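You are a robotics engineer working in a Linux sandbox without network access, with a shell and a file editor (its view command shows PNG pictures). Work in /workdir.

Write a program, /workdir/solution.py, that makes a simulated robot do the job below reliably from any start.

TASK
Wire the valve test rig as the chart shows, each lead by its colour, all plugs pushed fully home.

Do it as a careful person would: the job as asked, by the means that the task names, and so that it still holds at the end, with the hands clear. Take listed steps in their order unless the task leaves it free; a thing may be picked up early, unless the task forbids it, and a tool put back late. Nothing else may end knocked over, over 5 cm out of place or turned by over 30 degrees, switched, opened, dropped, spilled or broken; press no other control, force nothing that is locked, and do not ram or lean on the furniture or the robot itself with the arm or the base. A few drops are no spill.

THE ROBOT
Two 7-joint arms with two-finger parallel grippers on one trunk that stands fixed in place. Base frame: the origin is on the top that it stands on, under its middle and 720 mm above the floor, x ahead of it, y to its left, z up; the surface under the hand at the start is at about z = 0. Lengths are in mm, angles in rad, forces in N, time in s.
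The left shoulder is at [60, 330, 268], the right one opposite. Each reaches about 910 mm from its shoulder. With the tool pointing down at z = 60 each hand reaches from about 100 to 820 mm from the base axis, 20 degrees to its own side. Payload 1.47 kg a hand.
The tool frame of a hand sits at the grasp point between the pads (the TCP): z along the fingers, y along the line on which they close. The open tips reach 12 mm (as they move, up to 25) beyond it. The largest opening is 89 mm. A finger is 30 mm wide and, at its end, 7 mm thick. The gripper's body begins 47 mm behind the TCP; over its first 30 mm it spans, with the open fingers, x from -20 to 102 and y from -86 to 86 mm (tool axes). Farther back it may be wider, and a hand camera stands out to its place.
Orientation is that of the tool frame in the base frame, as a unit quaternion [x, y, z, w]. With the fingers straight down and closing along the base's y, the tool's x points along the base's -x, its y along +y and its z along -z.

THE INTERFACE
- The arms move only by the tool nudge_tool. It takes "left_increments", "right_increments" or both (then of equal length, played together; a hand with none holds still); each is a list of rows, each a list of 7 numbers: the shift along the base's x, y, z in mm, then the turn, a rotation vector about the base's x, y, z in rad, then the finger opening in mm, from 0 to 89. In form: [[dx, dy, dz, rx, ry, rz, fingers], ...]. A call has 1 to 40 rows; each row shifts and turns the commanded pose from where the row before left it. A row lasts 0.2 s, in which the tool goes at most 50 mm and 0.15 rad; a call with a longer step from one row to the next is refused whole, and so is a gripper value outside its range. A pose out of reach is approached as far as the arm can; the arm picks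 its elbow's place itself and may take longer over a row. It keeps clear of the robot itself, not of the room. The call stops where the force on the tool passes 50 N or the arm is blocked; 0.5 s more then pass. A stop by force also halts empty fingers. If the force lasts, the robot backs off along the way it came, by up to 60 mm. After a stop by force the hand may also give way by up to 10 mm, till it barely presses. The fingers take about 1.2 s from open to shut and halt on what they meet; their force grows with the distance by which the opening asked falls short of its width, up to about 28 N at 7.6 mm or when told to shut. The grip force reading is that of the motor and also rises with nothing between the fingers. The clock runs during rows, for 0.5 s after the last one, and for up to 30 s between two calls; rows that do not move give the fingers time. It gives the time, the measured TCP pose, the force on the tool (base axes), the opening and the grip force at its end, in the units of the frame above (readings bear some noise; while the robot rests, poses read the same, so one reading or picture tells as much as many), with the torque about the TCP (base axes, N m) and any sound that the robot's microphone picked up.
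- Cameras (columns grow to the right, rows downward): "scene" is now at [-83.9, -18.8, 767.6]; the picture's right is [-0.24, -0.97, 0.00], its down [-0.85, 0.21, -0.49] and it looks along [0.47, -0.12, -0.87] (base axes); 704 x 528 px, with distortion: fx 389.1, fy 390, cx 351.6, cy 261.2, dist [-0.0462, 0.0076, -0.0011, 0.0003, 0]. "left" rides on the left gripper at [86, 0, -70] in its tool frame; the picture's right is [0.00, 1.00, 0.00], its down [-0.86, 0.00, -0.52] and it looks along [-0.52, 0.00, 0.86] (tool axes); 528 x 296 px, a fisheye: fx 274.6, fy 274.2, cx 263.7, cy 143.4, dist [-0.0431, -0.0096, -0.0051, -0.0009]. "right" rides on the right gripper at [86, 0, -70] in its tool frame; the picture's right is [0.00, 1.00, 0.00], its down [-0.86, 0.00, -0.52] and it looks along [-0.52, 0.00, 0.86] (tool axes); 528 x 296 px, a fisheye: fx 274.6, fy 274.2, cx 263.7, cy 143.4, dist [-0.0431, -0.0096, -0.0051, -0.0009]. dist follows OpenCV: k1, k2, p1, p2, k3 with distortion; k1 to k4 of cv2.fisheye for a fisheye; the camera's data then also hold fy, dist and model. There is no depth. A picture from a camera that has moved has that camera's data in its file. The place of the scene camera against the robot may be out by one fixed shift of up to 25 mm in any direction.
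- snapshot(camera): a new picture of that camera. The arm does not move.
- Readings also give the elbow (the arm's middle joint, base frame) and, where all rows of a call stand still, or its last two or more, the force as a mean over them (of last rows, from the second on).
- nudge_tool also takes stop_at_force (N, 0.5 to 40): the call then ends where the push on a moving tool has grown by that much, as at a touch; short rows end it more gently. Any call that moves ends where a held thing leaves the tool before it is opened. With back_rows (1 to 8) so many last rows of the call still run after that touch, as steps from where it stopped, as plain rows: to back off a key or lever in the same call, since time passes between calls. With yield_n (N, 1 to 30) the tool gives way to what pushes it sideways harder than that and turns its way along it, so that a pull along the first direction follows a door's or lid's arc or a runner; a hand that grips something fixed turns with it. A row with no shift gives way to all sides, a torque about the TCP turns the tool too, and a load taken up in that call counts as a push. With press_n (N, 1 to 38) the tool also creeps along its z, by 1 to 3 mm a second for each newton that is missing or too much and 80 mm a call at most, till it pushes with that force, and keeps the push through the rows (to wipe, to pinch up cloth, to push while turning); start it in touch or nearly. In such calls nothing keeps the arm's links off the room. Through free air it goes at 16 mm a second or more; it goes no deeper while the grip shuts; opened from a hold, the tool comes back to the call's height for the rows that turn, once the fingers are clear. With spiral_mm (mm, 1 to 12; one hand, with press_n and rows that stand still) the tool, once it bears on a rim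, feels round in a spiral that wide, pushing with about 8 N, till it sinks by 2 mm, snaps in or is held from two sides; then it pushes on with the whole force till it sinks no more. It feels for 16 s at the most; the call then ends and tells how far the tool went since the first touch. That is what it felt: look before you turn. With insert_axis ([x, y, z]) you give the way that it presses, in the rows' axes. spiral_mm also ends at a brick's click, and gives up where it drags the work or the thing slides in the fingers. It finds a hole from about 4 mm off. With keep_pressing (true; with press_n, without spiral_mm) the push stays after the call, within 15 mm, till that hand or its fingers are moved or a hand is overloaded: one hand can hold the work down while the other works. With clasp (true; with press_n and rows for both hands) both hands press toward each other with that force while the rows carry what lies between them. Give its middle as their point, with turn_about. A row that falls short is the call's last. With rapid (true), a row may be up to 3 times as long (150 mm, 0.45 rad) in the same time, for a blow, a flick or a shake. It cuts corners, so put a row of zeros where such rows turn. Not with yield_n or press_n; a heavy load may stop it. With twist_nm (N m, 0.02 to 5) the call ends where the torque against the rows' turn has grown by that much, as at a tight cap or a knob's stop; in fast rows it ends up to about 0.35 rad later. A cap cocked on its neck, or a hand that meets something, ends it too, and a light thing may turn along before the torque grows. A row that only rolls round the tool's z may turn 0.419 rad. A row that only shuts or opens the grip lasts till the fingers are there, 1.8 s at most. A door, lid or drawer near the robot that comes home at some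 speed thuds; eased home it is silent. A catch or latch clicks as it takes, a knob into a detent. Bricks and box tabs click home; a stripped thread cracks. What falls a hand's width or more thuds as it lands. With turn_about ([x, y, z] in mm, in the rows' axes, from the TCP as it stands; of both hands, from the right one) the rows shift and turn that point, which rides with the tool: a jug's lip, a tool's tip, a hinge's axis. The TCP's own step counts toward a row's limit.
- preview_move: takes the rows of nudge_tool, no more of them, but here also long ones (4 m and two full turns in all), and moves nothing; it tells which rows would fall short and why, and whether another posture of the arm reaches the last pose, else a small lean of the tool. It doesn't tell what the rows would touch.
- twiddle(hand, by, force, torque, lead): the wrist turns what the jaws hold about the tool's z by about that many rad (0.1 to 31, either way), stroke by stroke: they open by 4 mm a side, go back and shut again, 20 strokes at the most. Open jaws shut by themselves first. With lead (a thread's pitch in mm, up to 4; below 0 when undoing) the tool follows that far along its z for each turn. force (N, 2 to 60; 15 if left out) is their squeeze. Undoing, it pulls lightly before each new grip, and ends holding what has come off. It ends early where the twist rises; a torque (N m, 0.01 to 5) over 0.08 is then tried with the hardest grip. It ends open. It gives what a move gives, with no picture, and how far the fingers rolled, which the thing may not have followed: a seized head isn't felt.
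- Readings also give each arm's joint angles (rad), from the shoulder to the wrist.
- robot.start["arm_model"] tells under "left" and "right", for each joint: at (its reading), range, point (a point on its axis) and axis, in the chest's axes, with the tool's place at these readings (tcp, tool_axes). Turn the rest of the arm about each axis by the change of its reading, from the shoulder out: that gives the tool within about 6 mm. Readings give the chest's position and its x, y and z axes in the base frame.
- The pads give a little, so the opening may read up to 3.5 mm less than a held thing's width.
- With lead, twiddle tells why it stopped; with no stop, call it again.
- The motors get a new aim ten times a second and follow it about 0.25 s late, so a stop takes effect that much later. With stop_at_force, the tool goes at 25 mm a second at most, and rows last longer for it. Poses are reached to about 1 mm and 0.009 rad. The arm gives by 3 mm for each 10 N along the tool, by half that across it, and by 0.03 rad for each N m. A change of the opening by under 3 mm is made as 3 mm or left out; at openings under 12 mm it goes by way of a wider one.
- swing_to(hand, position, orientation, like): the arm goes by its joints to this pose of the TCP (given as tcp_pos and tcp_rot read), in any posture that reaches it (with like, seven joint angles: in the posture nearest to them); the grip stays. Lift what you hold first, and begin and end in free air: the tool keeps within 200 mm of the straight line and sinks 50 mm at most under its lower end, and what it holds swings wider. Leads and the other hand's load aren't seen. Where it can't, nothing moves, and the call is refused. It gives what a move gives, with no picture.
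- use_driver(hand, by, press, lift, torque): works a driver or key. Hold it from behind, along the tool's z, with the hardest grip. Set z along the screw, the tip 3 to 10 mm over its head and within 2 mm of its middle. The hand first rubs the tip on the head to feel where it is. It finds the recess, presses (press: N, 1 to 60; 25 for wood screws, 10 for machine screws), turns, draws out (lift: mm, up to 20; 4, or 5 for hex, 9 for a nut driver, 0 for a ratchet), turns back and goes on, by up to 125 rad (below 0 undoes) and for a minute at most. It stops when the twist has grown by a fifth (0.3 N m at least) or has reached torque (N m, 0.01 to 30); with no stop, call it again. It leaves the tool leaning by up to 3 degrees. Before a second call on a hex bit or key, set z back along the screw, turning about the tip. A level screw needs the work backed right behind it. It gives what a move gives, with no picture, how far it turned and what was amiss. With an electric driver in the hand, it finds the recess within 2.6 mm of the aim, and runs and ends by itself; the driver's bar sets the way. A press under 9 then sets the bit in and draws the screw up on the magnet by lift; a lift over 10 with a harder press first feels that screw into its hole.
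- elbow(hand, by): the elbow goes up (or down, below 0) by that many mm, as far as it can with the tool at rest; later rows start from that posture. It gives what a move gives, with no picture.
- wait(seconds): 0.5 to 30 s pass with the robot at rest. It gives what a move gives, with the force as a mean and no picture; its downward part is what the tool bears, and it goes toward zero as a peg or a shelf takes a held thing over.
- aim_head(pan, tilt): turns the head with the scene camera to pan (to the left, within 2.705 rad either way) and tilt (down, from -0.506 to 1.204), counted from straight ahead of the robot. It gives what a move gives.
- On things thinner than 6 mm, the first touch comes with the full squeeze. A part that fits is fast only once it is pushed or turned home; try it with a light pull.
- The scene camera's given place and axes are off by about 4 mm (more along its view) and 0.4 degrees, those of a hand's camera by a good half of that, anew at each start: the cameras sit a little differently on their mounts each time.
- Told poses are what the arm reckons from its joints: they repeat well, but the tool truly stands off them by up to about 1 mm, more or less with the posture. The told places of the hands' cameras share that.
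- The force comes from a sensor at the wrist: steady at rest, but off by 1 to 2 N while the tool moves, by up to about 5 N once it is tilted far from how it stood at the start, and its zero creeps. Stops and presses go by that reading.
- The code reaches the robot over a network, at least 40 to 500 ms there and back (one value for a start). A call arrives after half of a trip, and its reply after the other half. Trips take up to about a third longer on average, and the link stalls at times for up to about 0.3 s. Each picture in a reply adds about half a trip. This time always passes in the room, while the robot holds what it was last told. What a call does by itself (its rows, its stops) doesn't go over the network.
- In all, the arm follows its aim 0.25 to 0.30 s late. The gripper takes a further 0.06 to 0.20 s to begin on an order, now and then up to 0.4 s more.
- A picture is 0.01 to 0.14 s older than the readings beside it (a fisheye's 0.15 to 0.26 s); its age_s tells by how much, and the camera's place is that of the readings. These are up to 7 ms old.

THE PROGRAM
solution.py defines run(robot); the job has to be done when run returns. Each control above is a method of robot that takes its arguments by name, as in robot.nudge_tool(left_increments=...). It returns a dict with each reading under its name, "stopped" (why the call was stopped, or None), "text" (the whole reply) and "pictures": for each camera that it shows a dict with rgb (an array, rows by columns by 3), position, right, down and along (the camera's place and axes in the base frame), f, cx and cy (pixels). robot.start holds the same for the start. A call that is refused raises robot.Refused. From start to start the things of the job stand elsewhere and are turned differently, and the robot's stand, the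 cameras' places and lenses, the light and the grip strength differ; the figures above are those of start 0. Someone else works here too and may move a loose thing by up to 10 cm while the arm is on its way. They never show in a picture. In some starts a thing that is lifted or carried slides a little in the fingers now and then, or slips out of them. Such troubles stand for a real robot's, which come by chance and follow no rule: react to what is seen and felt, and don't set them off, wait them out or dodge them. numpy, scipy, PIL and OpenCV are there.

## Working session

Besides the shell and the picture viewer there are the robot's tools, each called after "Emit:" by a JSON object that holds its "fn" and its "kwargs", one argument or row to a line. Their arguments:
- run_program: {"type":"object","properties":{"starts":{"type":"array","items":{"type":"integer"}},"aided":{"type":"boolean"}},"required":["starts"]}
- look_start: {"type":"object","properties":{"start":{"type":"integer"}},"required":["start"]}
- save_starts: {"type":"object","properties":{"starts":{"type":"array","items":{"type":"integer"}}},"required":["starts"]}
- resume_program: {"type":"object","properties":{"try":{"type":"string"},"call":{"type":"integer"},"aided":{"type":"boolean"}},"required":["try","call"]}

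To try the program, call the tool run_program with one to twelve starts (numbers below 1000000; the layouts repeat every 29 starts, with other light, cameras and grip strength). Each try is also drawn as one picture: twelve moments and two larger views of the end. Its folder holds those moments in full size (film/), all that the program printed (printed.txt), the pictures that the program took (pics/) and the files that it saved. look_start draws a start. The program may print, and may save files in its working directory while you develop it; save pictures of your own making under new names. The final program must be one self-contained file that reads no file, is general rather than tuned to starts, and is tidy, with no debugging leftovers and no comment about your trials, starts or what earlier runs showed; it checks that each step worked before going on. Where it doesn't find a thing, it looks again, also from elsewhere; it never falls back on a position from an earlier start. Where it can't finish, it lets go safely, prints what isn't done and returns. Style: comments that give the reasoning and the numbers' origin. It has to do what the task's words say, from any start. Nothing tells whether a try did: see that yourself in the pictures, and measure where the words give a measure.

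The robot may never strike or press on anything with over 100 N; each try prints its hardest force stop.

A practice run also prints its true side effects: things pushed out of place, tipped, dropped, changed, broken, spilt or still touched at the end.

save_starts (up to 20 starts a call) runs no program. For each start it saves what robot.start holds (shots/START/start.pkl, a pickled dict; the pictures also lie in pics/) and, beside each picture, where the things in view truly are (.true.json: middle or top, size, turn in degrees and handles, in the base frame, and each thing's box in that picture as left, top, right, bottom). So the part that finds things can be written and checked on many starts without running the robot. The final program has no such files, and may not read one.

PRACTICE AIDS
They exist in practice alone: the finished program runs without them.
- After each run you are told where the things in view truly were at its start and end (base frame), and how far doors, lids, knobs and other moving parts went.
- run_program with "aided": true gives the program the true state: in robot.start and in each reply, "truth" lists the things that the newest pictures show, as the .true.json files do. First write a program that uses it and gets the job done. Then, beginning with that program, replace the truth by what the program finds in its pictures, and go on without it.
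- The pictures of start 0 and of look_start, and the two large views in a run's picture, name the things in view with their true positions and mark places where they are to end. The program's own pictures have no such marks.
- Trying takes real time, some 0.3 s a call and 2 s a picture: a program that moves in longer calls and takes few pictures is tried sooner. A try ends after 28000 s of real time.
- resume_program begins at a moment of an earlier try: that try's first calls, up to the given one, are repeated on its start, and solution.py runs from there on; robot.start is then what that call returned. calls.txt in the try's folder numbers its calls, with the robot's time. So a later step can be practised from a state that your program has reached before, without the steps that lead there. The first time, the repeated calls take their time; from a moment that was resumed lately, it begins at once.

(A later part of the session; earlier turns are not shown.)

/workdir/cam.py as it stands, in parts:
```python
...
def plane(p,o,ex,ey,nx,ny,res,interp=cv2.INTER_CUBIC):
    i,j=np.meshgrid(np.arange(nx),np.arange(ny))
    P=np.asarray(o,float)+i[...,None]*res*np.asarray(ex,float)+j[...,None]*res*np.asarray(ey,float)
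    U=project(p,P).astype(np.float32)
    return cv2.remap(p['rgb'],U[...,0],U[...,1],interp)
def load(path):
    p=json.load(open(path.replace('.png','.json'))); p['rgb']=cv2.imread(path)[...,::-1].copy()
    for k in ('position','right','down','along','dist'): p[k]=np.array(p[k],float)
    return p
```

```bash
cd /workdir; ls runs/004_start0 runs/004_start0/pics | tr '\n' ' '; head -c 2500 runs/004_start0/printed.txt; cat runs/004_start0/calls.txt | head -12
cat > mont.py <<'EOF'
import sys,cv2,numpy as np
def mont(files,out,cols=3,scale=1,crop=None):
    ims=[]
    for f in files:
        im=cv2.imread(f)
        if crop: im=im[crop[1]:crop[3],crop[0]:crop[2]]
        im=cv2.resize(im,None,fx=scale,fy=scale,interpolation=cv2.INTER_CUBIC)
        cv2.putText(im,f.split('/')[-1][:-4],(4,14),0,0.5,(0,255,255),1)
        ims.append(im)
    h=max(i.shape[0] for i in ims); w=max(i.shape[1] for i in ims)
    ims=[cv2.copyMakeBorder(i,0,h-i.shape[0],0,w-i.shape[1],0) for i in ims]
    while len(ims)%cols: ims.append(np.zeros_like(ims[0]))
    cv2.imwrite(out,np.vstack([np.hstack(ims[i:i+cols]) for i in range(0,len(ims),cols)]))
if __name__=='__main__':
    mont(sys.argv[4:],sys.argv[1],int(sys.argv[2]),float(sys.argv[3]))
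EOF
python3 mont.py v/a.png 3 1.2 $(ls runs/004_start0/pics/*left.png runs/004_start0/pics/*right.png | grep -v 000_)
```

```text
runs/004_start0: calls.txt film film.png pics printed.txt solution.py  runs/004_start0/pics: 000_left.json 000_left.png 000_right.json 000_right.png 000_scene.json 000_scene.png 002_scene.json 002_scene.png 005_left.json 005_left.png 008_left.json 008_left.png 010_left.json 010_left.png 012_left.json 012_left.png 015_left.json 015_left.png 017_left.json 017_left.png 021_right.json 021_right.png 023_right.json 023_right.png 025_right.json 025_right.png 027_right.json 027_right.png 028_scene.json 028_scene.png 030_right.json 030_right.png 032_right.json 032_right.png 033_scene.json 033_scene.png 035_right.json 035_right.png 037_right.json 037_right.png 040_right.json 040_right.png move right [330, -480, 300] -> [329.7, -480.1, 300.2] [0.0, 1.0, 0.001, 0.0] None [] 2.0 [0.953, -1.197, -0.813, 2.281, -0.771, 1.82, -2.794]
time: 2.0
left_tcp_pos: [387.1, 57.0, 321.1]
left_tcp_rot: [0.0, 1.0, 0.0, 0.0]
left_force: [0.0, 0.0, 0.0]
left_moment: [0.0, 0.0, 0.0]
left_opening: 88.8
left_grasp_force: 0.0
left_joint angles: [0.567, -0.182, 0.117, 1.967, 0.021, 1.354, -2.464]
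left_elbow: [55.0, 325.7, 565.9]
right_tcp_pos: [329.7, -480.1, 300.2]
right_tcp_rot: [0.0, 1.0, 0.001, 0.0]
right_force: [0.0, -0.1, 0.3]
right_moment: [0.01, -0.01, 0.0]
right_opening: 88.8
right_grasp_force: 0.2
right_joint angles: [0.953, -1.197, -0.813, 2.281, -0.771, 1.82, -2.794]
right_elbow: [-60.2, -563.9, 409.1]
right joints allow a turn about the tool's z of: [6.283, -0.873]
chest position: [0.0, -0.1, 268.1]
chest axes: [[1.0, -0.0001, 0.0], [0.0001, 1.0, 0.0], [0.0, 0.0, 1.0]]
head pan, tilt: [-0.243, 1.063]
dict_keys(['stopped', 'text', 'time', 'left_tcp_pos', 'left_tcp_rot', 'left_force', 'left_moment', 'left_opening', 'left_grasp_force', 'left_joint angles', 'left_elbow', 'right_tcp_pos', 'right_tcp_rot', 'right_force', 'right_moment', 'right_opening', 'right_grasp_force', 'right_joint angles', 'right_elbow', "right joints allow a turn about the tool's z of", 'chest position', 'chest axes', 'head pan, tilt', 'truth', 'pictures'])
taken dict_keys(['stopped', 'text', 'taken', 'truth', 'pictures'])
move left [330, 200, 200] -> [330.2, 200.4, 200.0] [0.0, 1.0, -0.001, 0.0] None [] 3.9 [0.49, -0.572, -0.04, 2.642, -0.023, 1.07, -2.674]
move left [385, 220, 70] -> [385.2, 219.3, 69.9] [0.002, 0.985, 0.002, 0.173] None [] 5.3 [0.075, -0.215, 0.204, 2.93, -0.565, 0.105, -2.309]
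move left [385, 140, 70] -> [385.3, 140.8, 69.6] [-0.004, 0.985, -0.002, 0.174] None [] 7.4 [0.056, -0.108, 0.452, 2.786, -0.682, 0.188, -1.969]
move left [385, 60, 70] -> [384.6, 59.5, 70.3] [0.002, 0.985, 0.002, 0.174] None [] 8.8 [0.129, 0.054, 0.578, 2.578, -0.817, 0.354, -1.693]
move left [385, -20, 70] -> [384.1, -19.5, 69.4] [0.001, 0.985, 0.001, 0.173] None [] 10.2 [0.208, 0.258, 0.667, 2.344, -0.913, 0.534, -1.518]
move left [385, -100, 70] -> [385.3, -100.5, 70.6] [0.0, 0.985, -0.001, 0.172] None [] 12.5 [0.375, 0.461, 0.658, 2.077, -0.942, 0.707, -1.447]
move left [385, 0, 100] -> [385.2, -0.2, 100.1] [0.0, 1.0, -0.002, 0.004] None [] 13.9 [-0.12, 0.269, 0.932, 2.238, -0.319, 0.761, -2.115]
move left [250, 300, 200] -> [251.1, 300.6, 200.7] [0.001, 1.0, 0.002, 0.0] None [] 17.4 [01 2.0 s nudge_tool
2 2.1 s snapshot
3 3.9 s nudge_tool
4 5.3 s nudge_tool
5 5.5 s snapshot
6 7.4 s nudge_tool
7 7.5 s snapshot
8 8.8 s nudge_tool
9 9.0 s snapshot
10 10.2 s nudge_tool
11 10.3 s snapshot
12 12.5 s nudge_tool
```

View /workdir/v/a.png

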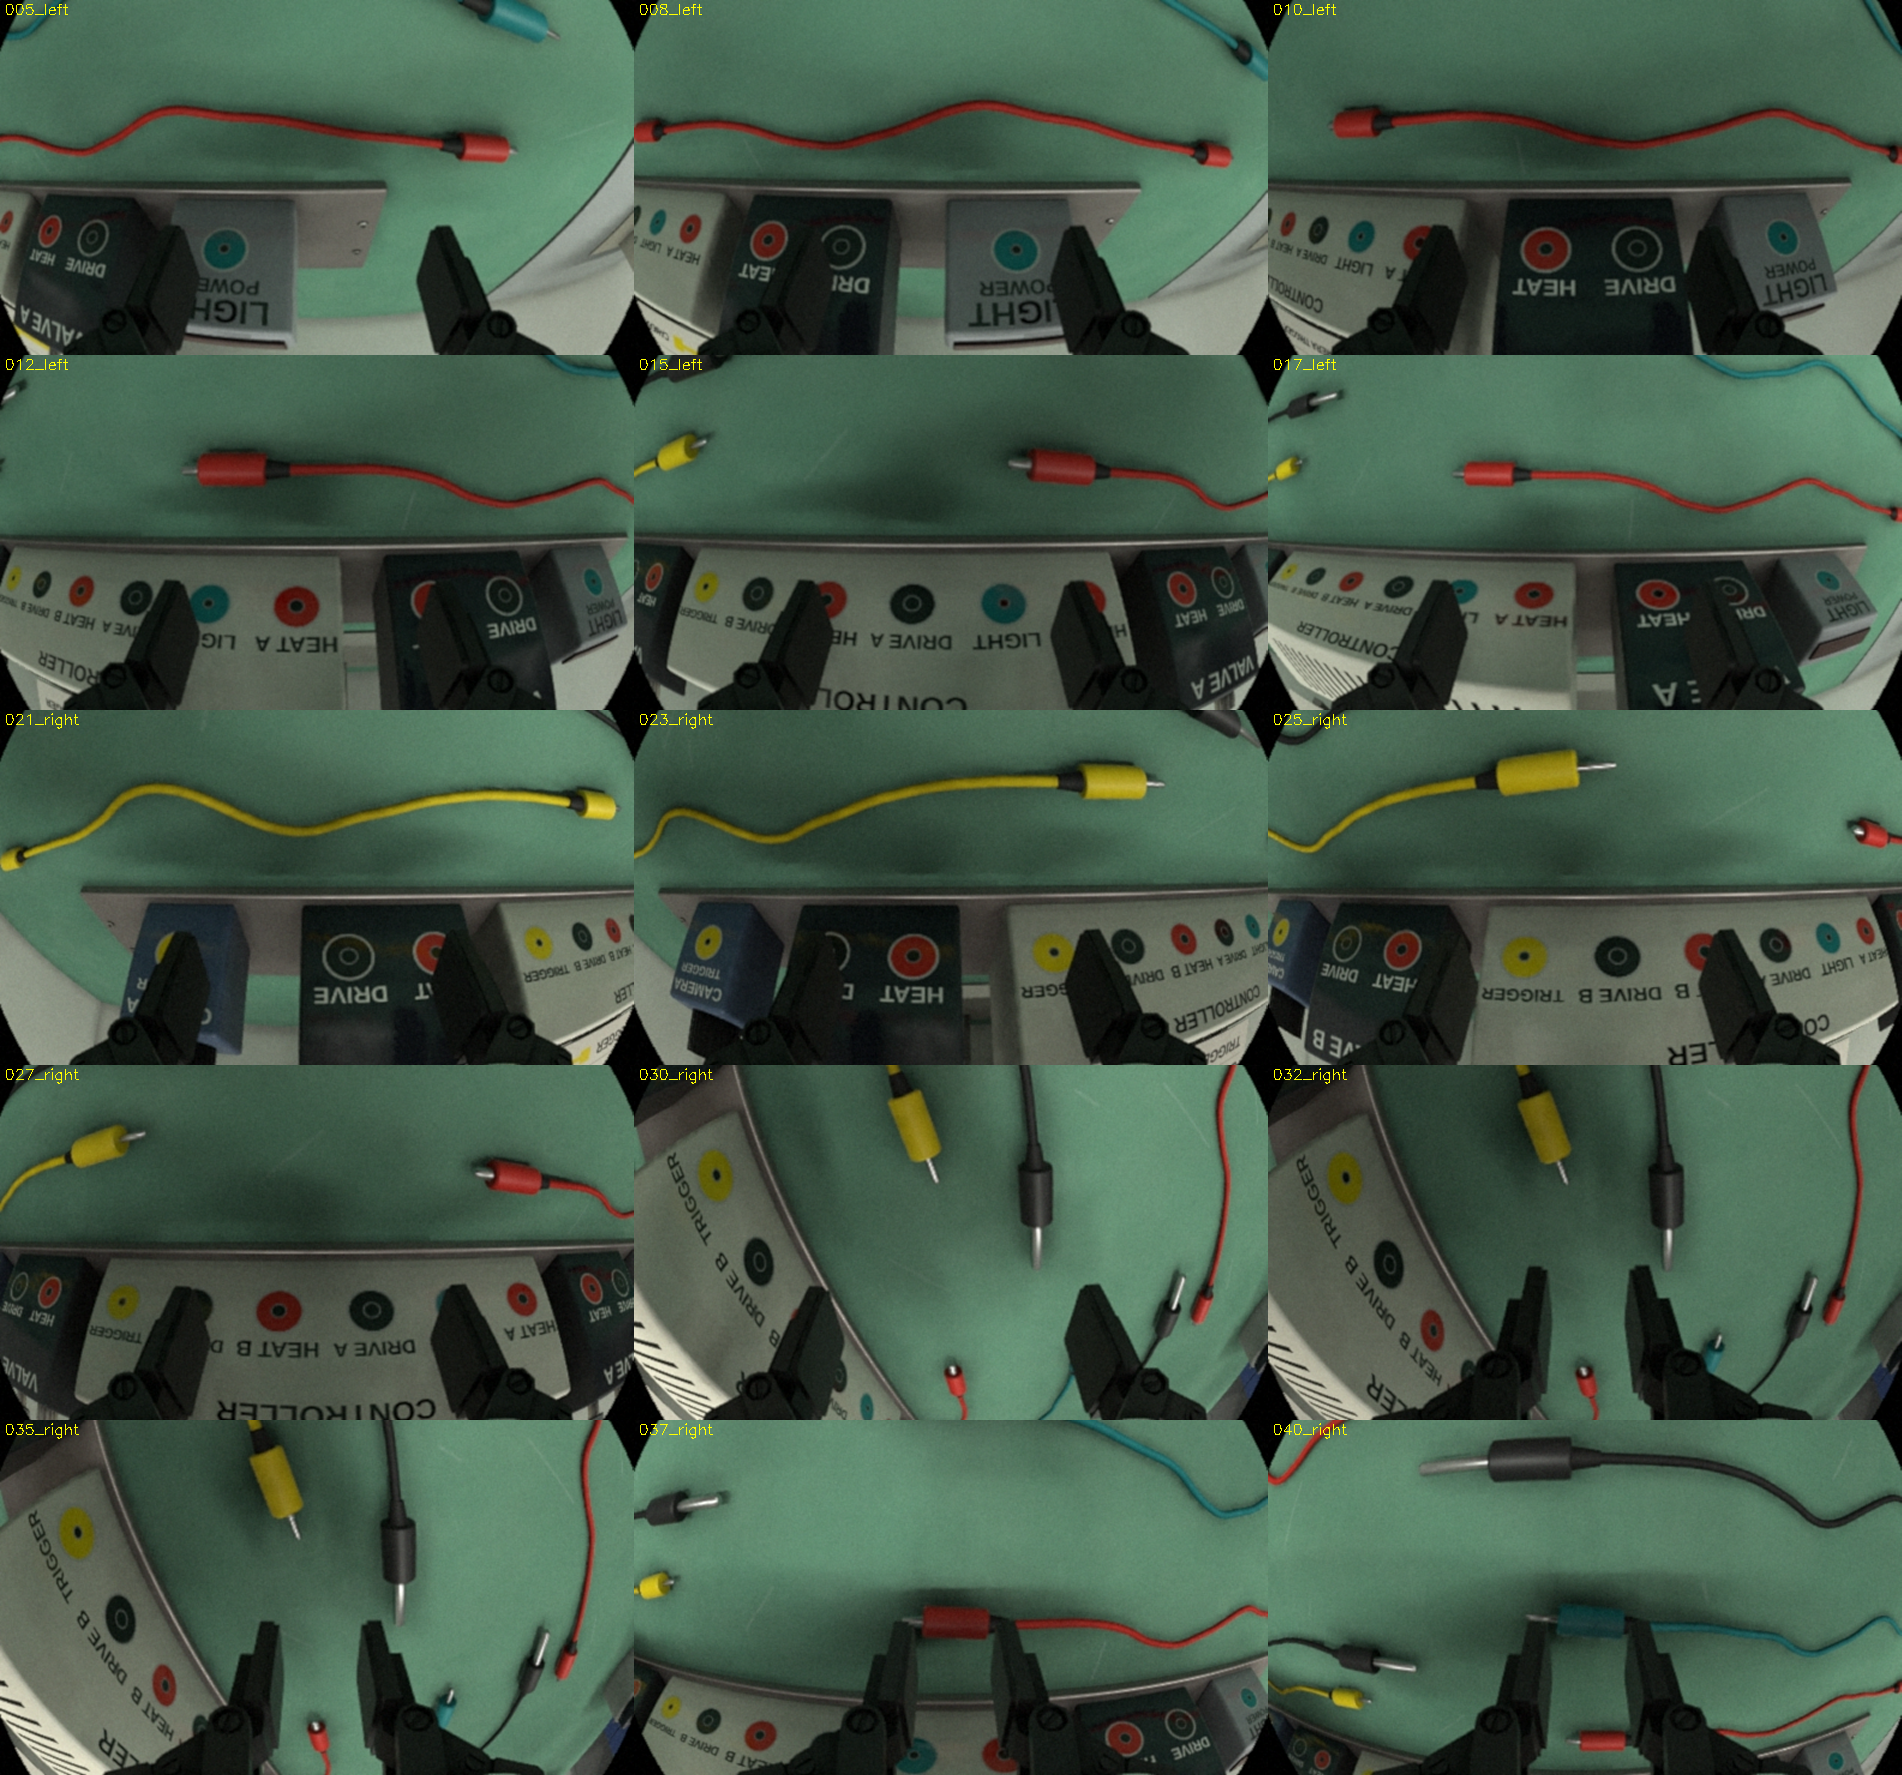

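```bash
cd /workdir; python3 -c "
import cv2,numpy as np
P='runs/004_start0/pics/'
L=[('012_left',200,96),('037_right',268,168),('040_right',268,168),('040_right',215,35),('025_right',225,55),('010_left',75,103),('005_left',400,123),('015_left',355,93),('005_left',188,208),('012_left',247,208),('010_left',232,206),('010_left',307,206),('025_right',213,205),('015_left',232,207),('015_left',307,207),('005_left',425,25)]
ims=[]
for f,x,y in L:
    im=cv2.imread(P+f+'.png')
    c=cv2.getRectSubPix(im,(90,56),(x,y)); c=np.clip(c*1.5,0,255).astype(np.uint8)
    ims.append(cv2.resize(c,None,fx=5,fy=5,interpolation=cv2.INTER_CUBIC))
cv2.imwrite('v/a.png',np.vstack([np.hstack(ims[i:i+4]) for i in range(0,16,4)]))
"; grep -c . runs/004_start0/calls.txt
```

```text
36
```

View /workdir/v/a.png

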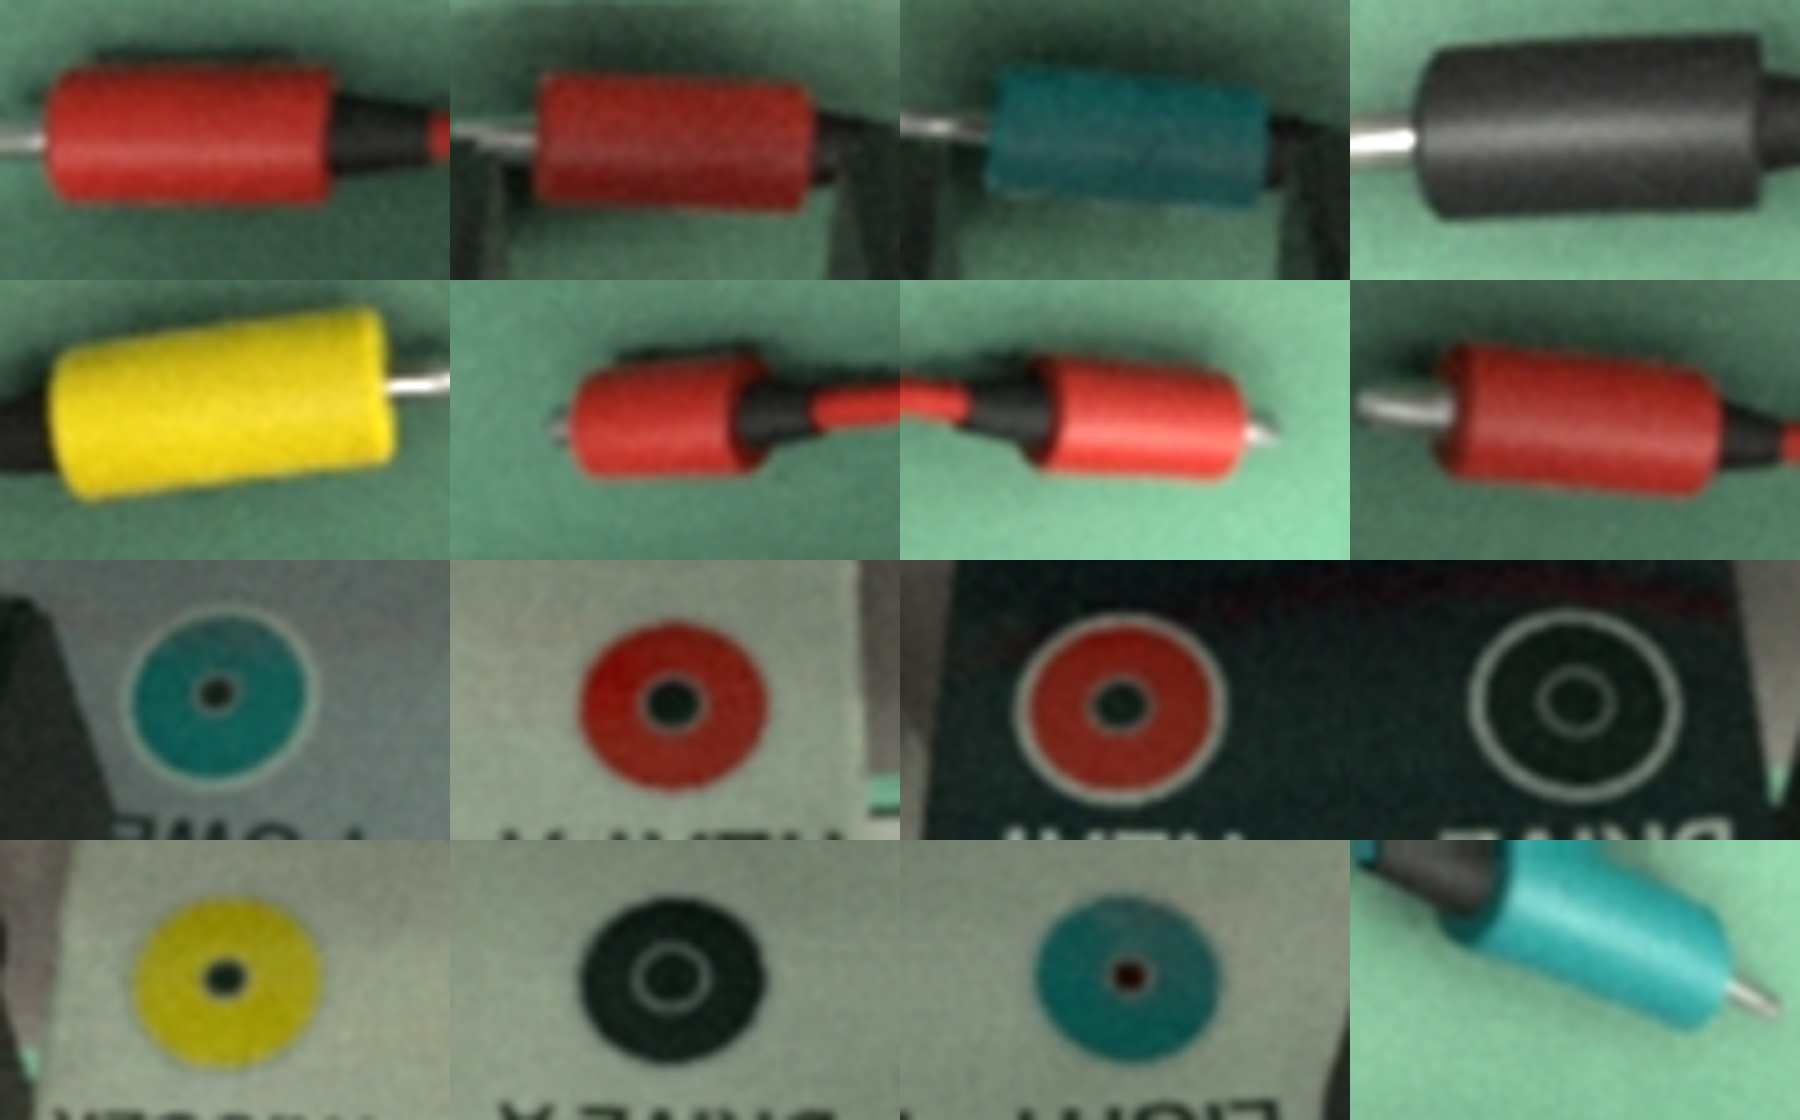

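View /workdir/runs/004_start0/film.png

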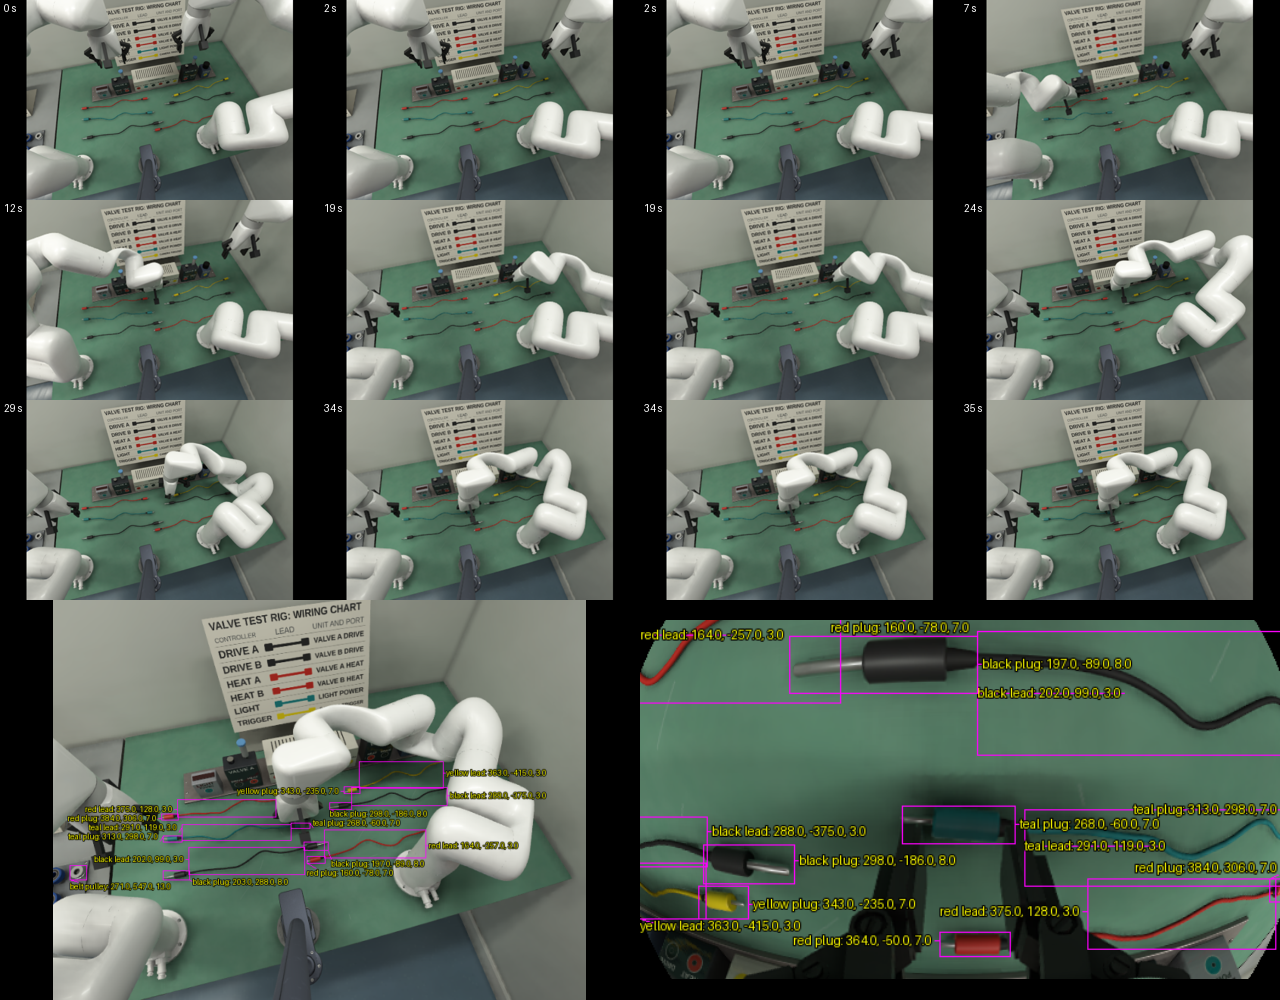

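```bash
cd /workdir; cat >> cam.py <<'EOF'
def rays(p,uv):
    uv=np.asarray(uv,float).reshape(-1,1,2)
    K=np.array([[p['f'],0,p['cx']],[0,p['fy'],p['cy']],[0,0,1]])
    if p['model']=='fisheye': n=cv2.fisheye.undistortPoints(uv,K,np.asarray(p['dist'],float))
    else: n=cv2.undistortPoints(uv,K,np.asarray(p['dist'],float))
    n=n.reshape(-1,2)
    d=n[:,:1]*p['right']+n[:,1:]*p['down']+p['along']
    return d/np.linalg.norm(d,axis=1,keepdims=True)
def tri(os,ds):
    A=np.zeros((3,3));b=np.zeros(3)
    for o,d in zip(os,ds):
        M=np.eye(3)-np.outer(d,d);A+=M;b+=M@o
    x=np.linalg.solve(A,b)
    return x,[np.linalg.norm(np.cross(x-o,d)) for o,d in zip(os,ds)]
EOF
python3 -c "
from cam import *
P='runs/004_start0/pics/'
obs={'light':[('005_left',188,208),('008_left',318,208),('010_left',429,197),('012_left',494,188)],
'heatA':[('012_left',247,208),('008_left',47,188),('017_left',221,199)],
'vheatA':[('010_left',232,206),('008_left',112,200),('015_left',455,193)],
'trig':[('025_right',213,205),('023_right',349,201),('021_right',449,194),('027_right',102,198)]}
for k,o in obs.items():
    ps=[load(P+f+'.png') for f,_,_ in o]
    print(k,tri([p['position'] for p in ps],[rays(p,[u,v])[0] for p,(_,u,v) in zip(ps,o)]))
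"
python3 -c "
from cam import *
P='runs/004_start0/pics/'
rows=[]
for f in ['008_left','010_left','015_left','017_left','027_right','023_right','021_right']:
    p=load(P+f+'.png'); im=plane(p,[432,260,130],[0,-1,0],[0,0,-1],1900,330,0.4)[...,::-1]
    rows.append(np.clip(im*1.4,0,255).astype(np.uint8)[90:])
cv2.imwrite('v/a.png',np.vstack(rows))
"
```

```text
light (array([427.56312848, 172.62220063,  37.10585938]), [np.float64(0.7824282959395253), np.float64(0.700567957989693), np.float64(0.3988234903290797), np.float64(1.111406586837451)])
heatA (array([425.30951828, -29.52502519,  37.49143622]), [np.float64(0.8871579573125289), np.float64(0.31601822910431504), np.float64(0.71410662305723)])
vheatA (array([427.58261124,  39.28585569,  36.77476213]), [np.float64(0.7213079221421834), np.float64(1.3136036393243522), np.float64(0.9054536573704157)])
trig (array([ 423.51592078, -249.26764079,   38.17864983]), [np.float64(0.6060911004458913), np.float64(0.6738670607693467), np.float64(0.7724389419496525), np.float64(1.336911940143783)])
```

```bash
cd /workdir; python3 -c "
from cam import *
P='runs/004_start0/pics/'
rows=[]
for f in ['008_left','015_left','017_left','027_right','021_right']:
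    p=load(P+f+'.png'); im=plane(p,[426,260,110],[0,-1,0],[0,0,-1],1520,230,0.5)[...,::-1]
    im=np.clip(im*1.4,0,255).astype(np.uint8).copy()
    for y in range(250,-500,-50): cv2.putText(im,str(y),((260-y)*2,225),0,0.4,(0,255,255)); cv2.line(im,((260-y)*2,205),((260-y)*2,215),(0,255,255))
    for z in range(0,110,20): cv2.putText(im,'-'+str(z),(0,(110-z)*2+4),0,0.4,(0,255,255))
    rows.append(im)
cv2.imwrite('v/a.png',np.vstack(rows))
import pickle
for s in range(29):
    d=pickle.load(open(f'shots/{s}/start.pkl','rb'))
    print(s,d['left_tcp_pos'],d['left_elbow'],d['right_tcp_pos'],d['right_elbow'],d['right_joint angles'],d['head pan, tilt'],d['pictures']['scene']['f'],d['pictures']['left']['f'])
"
```

```text
0 [387.2, 57.1, 321.1] [55.0, 325.7, 565.9] [372.4, -274.6, 342.1] [36.1, -517.1, 498.1] [1.262, -0.815, -0.693, 2.182, -0.485, 1.635, -2.431] [-0.243, 1.063] 389.1 274.6
1 [430.0, 171.9, 295.5] [88.1, 426.9, 548.1] [359.0, -156.5, 355.0] [36.8, -430.1, 548.1] [1.122, -0.504, -0.442, 2.096, -0.211, 1.51, -2.4] [-0.096, 1.101] 374.6 274.6
2 [492.1, 89.6, 384.8] [130.1, 299.8, 556.0] [375.5, -354.7, 315.9] [-10.9, -182.1, 515.9] [-0.941, -0.724, 0.607, 2.278, 0.389, 1.499, 2.651] [-0.283, 1.093] 391.7 274.6
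3 [387.9, 58.1, 314.2] [54.9, 327.0, 566.1] [357.9, -293.0, 388.0] [39.1, -527.1, 489.9] [1.304, -0.862, -0.649, 2.061, -0.49, 1.801, -2.417] [-0.134, 1.066] 337.9 274.6
4 [382.5, 259.9, 322.1] [-14.0, 416.0, 543.0] [462.5, -11.6, 362.4] [135.9, -278.9, 551.0] [0.443, 0.138, 0.25, 1.496, -0.035, 1.515, -2.449] [0.035, 1.094] 325.0 274.6
5 [362.1, 149.1, 331.2] [37.0, 425.0, 549.1] [371.2, -125.3, 321.3] [39.0, -393.1, 557.9] [0.984, -0.386, -0.332, 2.131, -0.124, 1.381, -2.443] [-0.028, 1.061] 322.2 274.6
6 [356.9, 161.3, 340.7] [29.9, 431.8, 545.9] [365.5, -139.7, 362.0] [34.9, -404.0, 555.0] [1.016, -0.428, -0.353, 2.042, -0.143, 1.503, -2.442] [-0.099, 1.098] 379.6 274.6
7 [319.5, 28.2, 366.8] [28.9, 337.0, 564.0] [468.8, -410.2, 326.5] [65.9, -272.1, 559.9] [-1.033, -0.295, 0.724, 1.976, 0.197, 1.395, 2.772] [-0.316, 1.126] 384.7 274.6
8 [375.2, 112.0, 368.7] [41.1, 371.0, 562.0] [346.9, -182.0, 381.2] [26.2, -446.1, 539.9] [1.103, -0.576, -0.426, 2.066, -0.227, 1.607, -2.41] [-0.243, 1.058] 352.7 274.6
9 [337.2, 508.2, 395.6] [16.0, 245.1, 550.2] [389.9, 41.1, 290.4] [107.1, -278.9, 557.1] [0.763, 0.058, 0.084, 1.792, -0.005, 1.288, -2.292] [0.25, 1.103] 335.5 274.6
10 [389.9, 40.3, 286.8] [68.0, 319.0, 565.0] [225.6, -694.7, 299.5] [60.0, -300.9, 564.1] [-1.311, -0.269, 0.145, 2.11, 0.04, 1.297, 1.962] [-0.302, 1.124] 324.2 274.6
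11 [390.8, 247.6, 304.2] [47.1, 498.0, 513.9] [318.8, -32.9, 365.6] [35.1, -347.0, 564.1] [0.752, -0.279, 0.086, 1.932, 0.023, 1.487, -2.309] [0.0, 1.033] 330.4 274.6
12 [377.3, 104.8, 351.5] [42.1, 367.0, 563.1] [340.0, -196.0, 357.5] [16.0, -463.1, 531.1] [1.089, -0.646, -0.433, 2.175, -0.258, 1.564, -2.405] [-0.26, 1.108] 313.2 274.6
13 [385.8, 70.4, 376.5] [68.2, 350.1, 564.9] [342.0, -191.9, 394.1] [25.1, -454.9, 536.0] [1.127, -0.606, -0.438, 2.04, -0.244, 1.656, -2.402] [-0.194, 1.072] 329.2 274.6
14 [384.9, 73.8, 292.8] [51.1, 339.1, 564.9] [373.6, -273.2, 353.1] [38.8, -514.0, 500.8] [1.274, -0.803, -0.688, 2.145, -0.476, 1.66, -2.433] [-0.166, 1.038] 341.8 274.6
15 [384.4, 76.0, 295.9] [50.0, 340.1, 564.9] [333.0, -205.8, 384.2] [16.0, -468.2, 528.0] [1.11, -0.667, -0.431, 2.105, -0.262, 1.655, -2.402] [-0.218, 1.059] 363.9 274.6
16 [388.9, 46.8, 288.4] [61.9, 320.1, 566.0] [371.8, -275.8, 344.8] [35.9, -516.8, 498.0] [1.262, -0.817, -0.689, 2.176, -0.483, 1.644, -2.431] [-0.232, 1.107] 394.3 274.6
17 [343.9, 187.8, 363.7] [0.9, 431.0, 542.0] [359.4, -155.6, 372.2] [33.0, -420.9, 550.1] [1.068, -0.482, -0.396, 2.042, -0.18, 1.548, -2.426] [-0.127, 1.054] 324.2 274.6
18 [381.4, 90.4, 392.8] [52.0, 350.0, 565.0] [408.2, -219.2, 309.1] [68.1, -475.8, 527.0] [1.367, -0.621, -0.801, 2.168, -0.436, 1.45, -2.416] [-0.192, 1.082] 305.6 274.6
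19 [387.2, -54.9, 293.4] [114.1, 272.9, 555.1] [405.7, -512.1, 306.7] [62.1, -258.0, 556.8] [-1.187, -0.374, 0.592, 2.117, 0.209, 1.342, 2.466] [-0.377, 1.136] 309.9 274.6
20 [363.1, 148.5, 343.8] [35.2, 418.9, 551.2] [352.6, -170.7, 378.9] [31.9, -438.0, 544.2] [1.121, -0.539, -0.435, 2.049, -0.218, 1.588, -2.405] [-0.171, 1.059] 396.4 274.6
21 [340.5, 193.0, 361.9] [-2.0, 436.1, 539.0] [363.8, -144.4, 324.4] [36.0, -418.1, 551.2] [1.073, -0.466, -0.415, 2.168, -0.183, 1.407, -2.414] [-0.059, 1.087] 309.2 274.6
22 [327.2, 215.5, 363.7] [-13.9, 456.1, 527.1] [359.9, -153.4, 363.4] [40.0, -427.1, 549.0] [1.134, -0.492, -0.445, 2.065, -0.206, 1.531, -2.398] [-0.07, 1.073] 360.1 274.6
23 [389.4, -43.8, 314.6] [107.9, 278.1, 557.0] [381.0, -373.8, 290.6] [-8.1, -198.9, 525.8] [-0.899, -0.661, 0.579, 2.335, 0.347, 1.395, 2.653] [-0.377, 1.082] 333.6 274.6
24 [362.7, 147.5, 358.8] [43.9, 425.1, 550.0] [356.6, -161.9, 379.5] [36.9, -431.7, 547.0] [1.134, -0.51, -0.442, 2.028, -0.209, 1.581, -2.402] [-0.176, 1.087] 375.0 274.6
25 [383.4, 81.7, 310.1] [48.0, 346.1, 565.2] [348.8, -177.7, 392.2] [29.9, -440.9, 541.9] [1.121, -0.553, -0.431, 2.018, -0.222, 1.634, -2.409] [-0.159, 1.063] 376.1 274.6
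26 [424.1, 184.4, 294.6] [38.1, 364.9, 562.8] [362.9, -147.5, 315.9] [36.1, -422.2, 550.0] [1.086, -0.48, -0.431, 2.199, -0.197, 1.388, -2.407] [-0.127, 1.103] 331.2 274.6
27 [361.2, 150.7, 376.5] [35.1, 415.1, 552.0] [377.3, -104.6, 331.2] [45.9, -372.9, 561.9] [0.939, -0.318, -0.271, 2.056, -0.086, 1.395, -2.447] [-0.093, 1.086] 393.2 274.6
28 [391.2, 1.2, 392.7] [94.0, 296.0, 562.1] [384.8, -379.3, 368.4] [5.1, -205.1, 533.0] [-0.956, -0.618, 0.548, 2.091, 0.307, 1.595, 2.655] [-0.201, 1.086] 304.1 274.6
```

View /workdir/v/a.png

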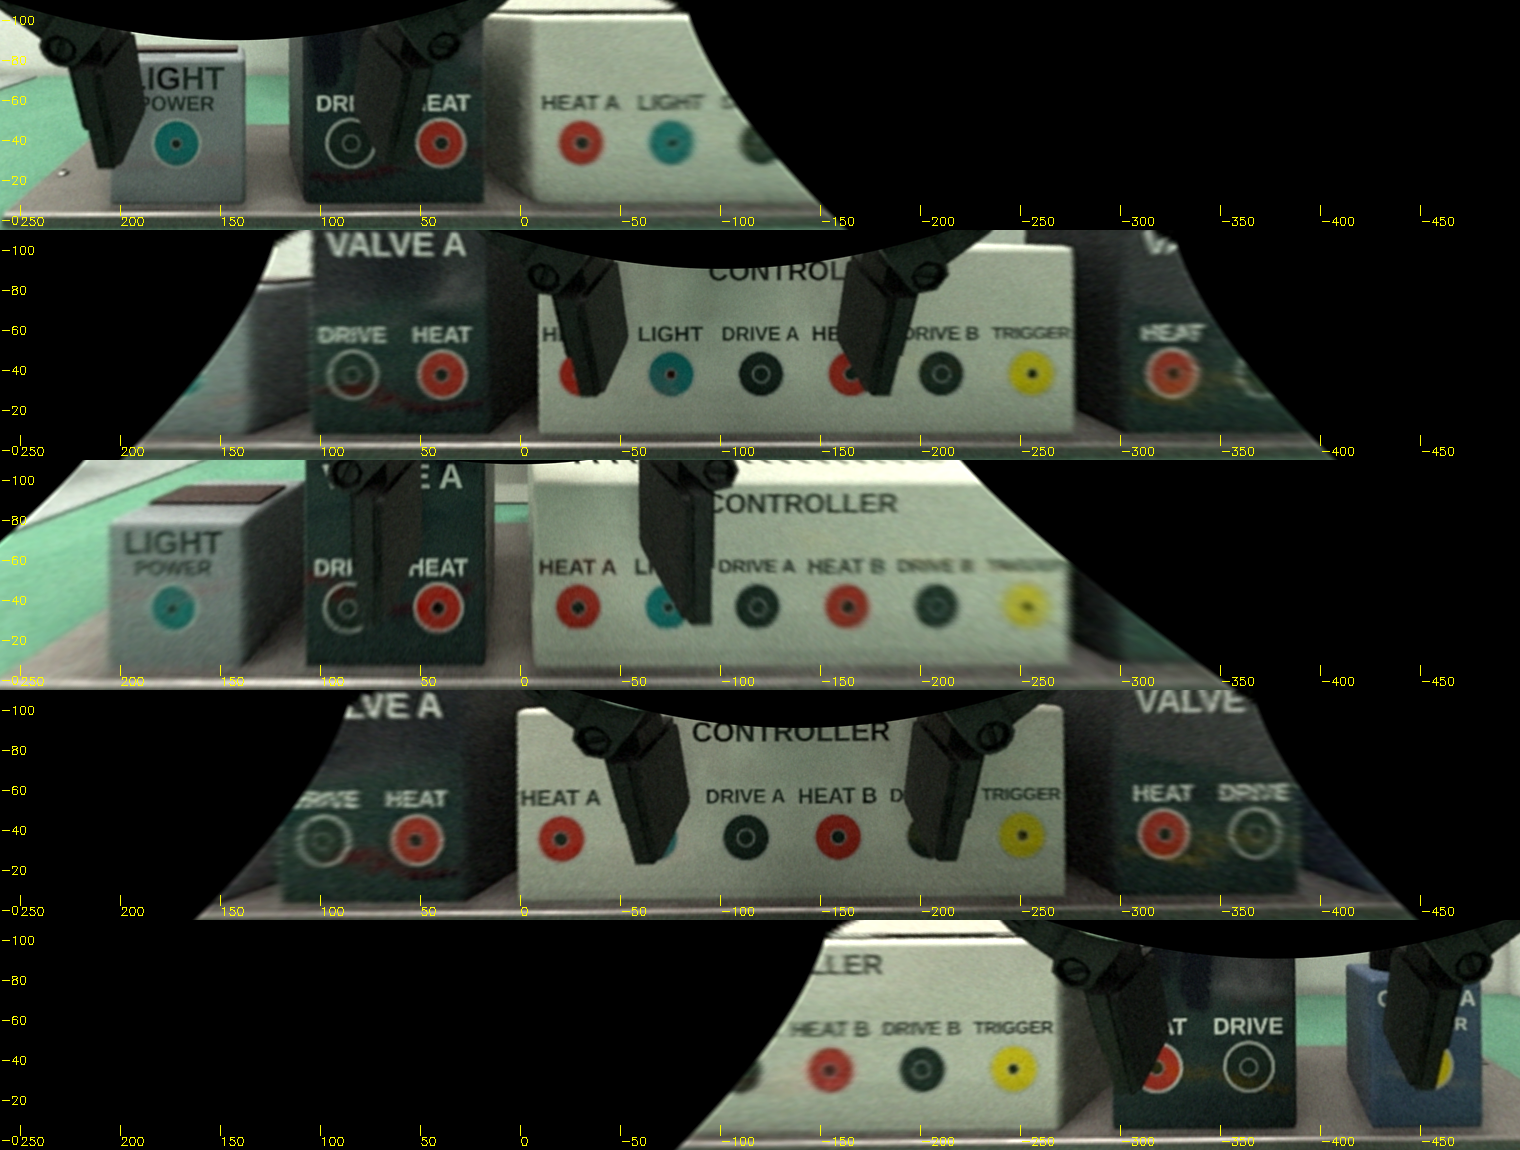

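```bash
cd /workdir; cat > kin.py <<'EOF'
import numpy as np
from scipy.spatial.transform import Rotation as Rot
def pose(yaw,tilt):
    return Rot.from_euler('z',yaw,degrees=True)*Rot.from_euler('y',-tilt,degrees=True)*Rot.from_quat([0,1,0,0])
def rodr(a,t):
    K=np.array([[0,-a[2],a[1]],[a[2],0,-a[0]],[-a[1],a[0],0]])
    return np.eye(3)+np.sin(t)*K+(1-np.cos(t))*K@K
class Kin:
    def __init__(s,start,h):
        m=start['arm_model'][h]; c=np.array(start['chest position'])
        s.q0=np.array(m['at']); s.lo,s.hi=np.array(m['range']).T
        s.pt=np.array(m['point'])+c; s.ax=np.array(m['axis']); s.ax/=np.linalg.norm(s.ax,axis=1)[:,None]
        s.tcp=np.array(m['tcp'])+c; s.R=np.array(m['tool_axes']).T
    def fk(s,q):
        R=np.eye(3);t=np.zeros(3);P=[];A=[]
        for i in range(7):
            P.append(R@s.pt[i]+t);A.append(R@s.ax[i])
            Ri=rodr(s.ax[i],q[i]-s.q0[i]); t=R@(s.pt[i]-Ri@s.pt[i])+t; R=R@Ri
        return R@s.tcp+t,R@s.R,np.array(P),np.array(A)
EOF
python3 -c "
from kin import *
import pickle
np.set_printoptions(precision=3,suppress=True)
d=pickle.load(open('shots/0/start.pkl','rb'))
for h in ('left','right'):
    k=Kin(d,h); print(*k.fk(np.zeros(7)),sep='\n')
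print(k.fk([2.438, -1.642, -1.464, 2.574, -1.518, 1.688, -1.267])[:3])
"
cat > solution.py <<'EOF'
import numpy as np, time
from scipy.spatial.transform import Rotation as Rot
def pose(yaw,tilt):
    return Rot.from_euler('z',yaw,degrees=True)*Rot.from_euler('y',-tilt,degrees=True)*Rot.from_quat([0,1,0,0])
def run(robot):
    st={'r':robot.start}
    def move(h,p,R,op,step=40,n0=1,**kw):
        r=st['r']; p0=np.array(r[h+'_tcp_pos']); R0=Rot.from_quat(r[h+'_tcp_rot'])
        d=np.array(p,float)-p0; w=(R*R0.inv()).as_rotvec()
        n=int(max(n0,np.ceil(np.linalg.norm(d)/step),np.ceil(np.linalg.norm(w)/0.13)))
        rows=[list(d/n)+list(w/n)+[op]]*n
        r=robot.nudge_tool(**{h+'_increments':rows},**kw); st['r']=r
        print('move',h,p,'->',r[h+'_tcp_pos'],r[h+'_tcp_rot'],r['stopped'],r['time'],r[h+'_force'],r[h+'_opening'],r[h+'_joint angles'])
        return r
    move('right',[330,-480,300],pose(0,0),89)
    for op,t in ((89,0),(50,0),(30,0),(14,0),(0,0),(14,12),(14,20),(14,-12)):
        move('left',[325,50,45],pose(0,t),op,n0=6)
        r=move('left',[325,50,5],pose(0,t),op,step=2,stop_at_force=4) if op<60 else r if 0 else None
        if op<60:
            r=robot.wait(seconds=0.5); print('   rest',r['left_tcp_pos'],r['left_force'],r['left_moment']); st['r']=r
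        move('left',[325,50,45],pose(0,t),op)
    move('left',[250,50,150],pose(0,0),14)
    robot.snapshot(camera='left')
    move('left',[200,0,420],pose(90,0),14)
    robot.snapshot(camera='scene')
    move('left',[200,0,420],pose(0,0),14)
    robot.snapshot(camera='scene')
    move('left',[200,0,420],pose(0,0),30)
    robot.snapshot(camera='scene')
    move('left',[250,0,200],pose(90,0),30)
    for p in ([100,0,25],[120,0,25],[140,0,25],[200,290,25],[200,200,25],[250,290,25],[300,300,25]):
        r=st['r']; d=np.array(p)-r['left_tcp_pos']
        v=robot.preview_move(left_increments=[list(d/8)+[0,0,0,30]]*8)
        print(p,v)
    move('left',[250,0,200],pose(180,0),30)
    robot.snapshot(camera='left')
    move('left',[250,0,200],pose(180,20),30)
    robot.snapshot(camera='left')
EOF
```

```text
[ -41.127  329.928 1150.394]
[[-1.  0.  0.]
 [-0. -1. -0.]
 [ 0. -0.  1.]]
[[  60.     329.9    268.1  ]
 [  60.     329.9    268.1  ]
 [  60.018  329.901  561.11 ]
 [ 112.532  329.895  561.095]
 [  34.987  329.925  903.502]
 [  34.987  329.925  903.502]
 [ -41.065  329.931 1000.594]]
[[ 0.  0. -1.]
 [-0.  1.  0.]
 [ 0. -0. -1.]
 [-0.  1. -0.]
 [-0. -0. -1.]
 [-0.  1. -0.]
 [-0.  0. -1.]]
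[ -40.803 -330.23  1150.366]
[[-1.  0.  0.]
 [-0. -1. -0.]
 [ 0. -0.  1.]]
[[  60.    -330.1    268.1  ]
 [  60.    -330.1    268.1  ]
 [  60.061 -330.104  561.1  ]
 [ 112.587 -330.118  561.113]
 [  35.14  -330.177  903.57 ]
 [  35.14  -330.177  903.57 ]
 [ -40.814 -330.197 1000.566]]
[[ 0.  0.  1.]
 [ 0.  1.  0.]
 [-0. -0.  1.]
 [-0.  1.  0.]
 [-0. -0.  1.]
 [-0.  1.  0.]
 [ 0. -0.  1.]]
(array([268.278, -59.68 ,  50.213]), array([[-1.   ,  0.005, -0.001],
       [ 0.005,  1.   , -0.   ],
       [ 0.001, -0.   , -1.   ]]), array([[  60.   , -330.1  ,  268.1  ],
       [  60.   , -330.1  ,  268.1  ],
       [ 282.844, -519.197,  247.316],
       [ 316.947, -479.639,  252.89 ],
       [ 290.882, -132.289,  296.985],
       [ 290.882, -132.289,  296.985],
       [ 268.428,  -59.7  ,  200.013]]))
```

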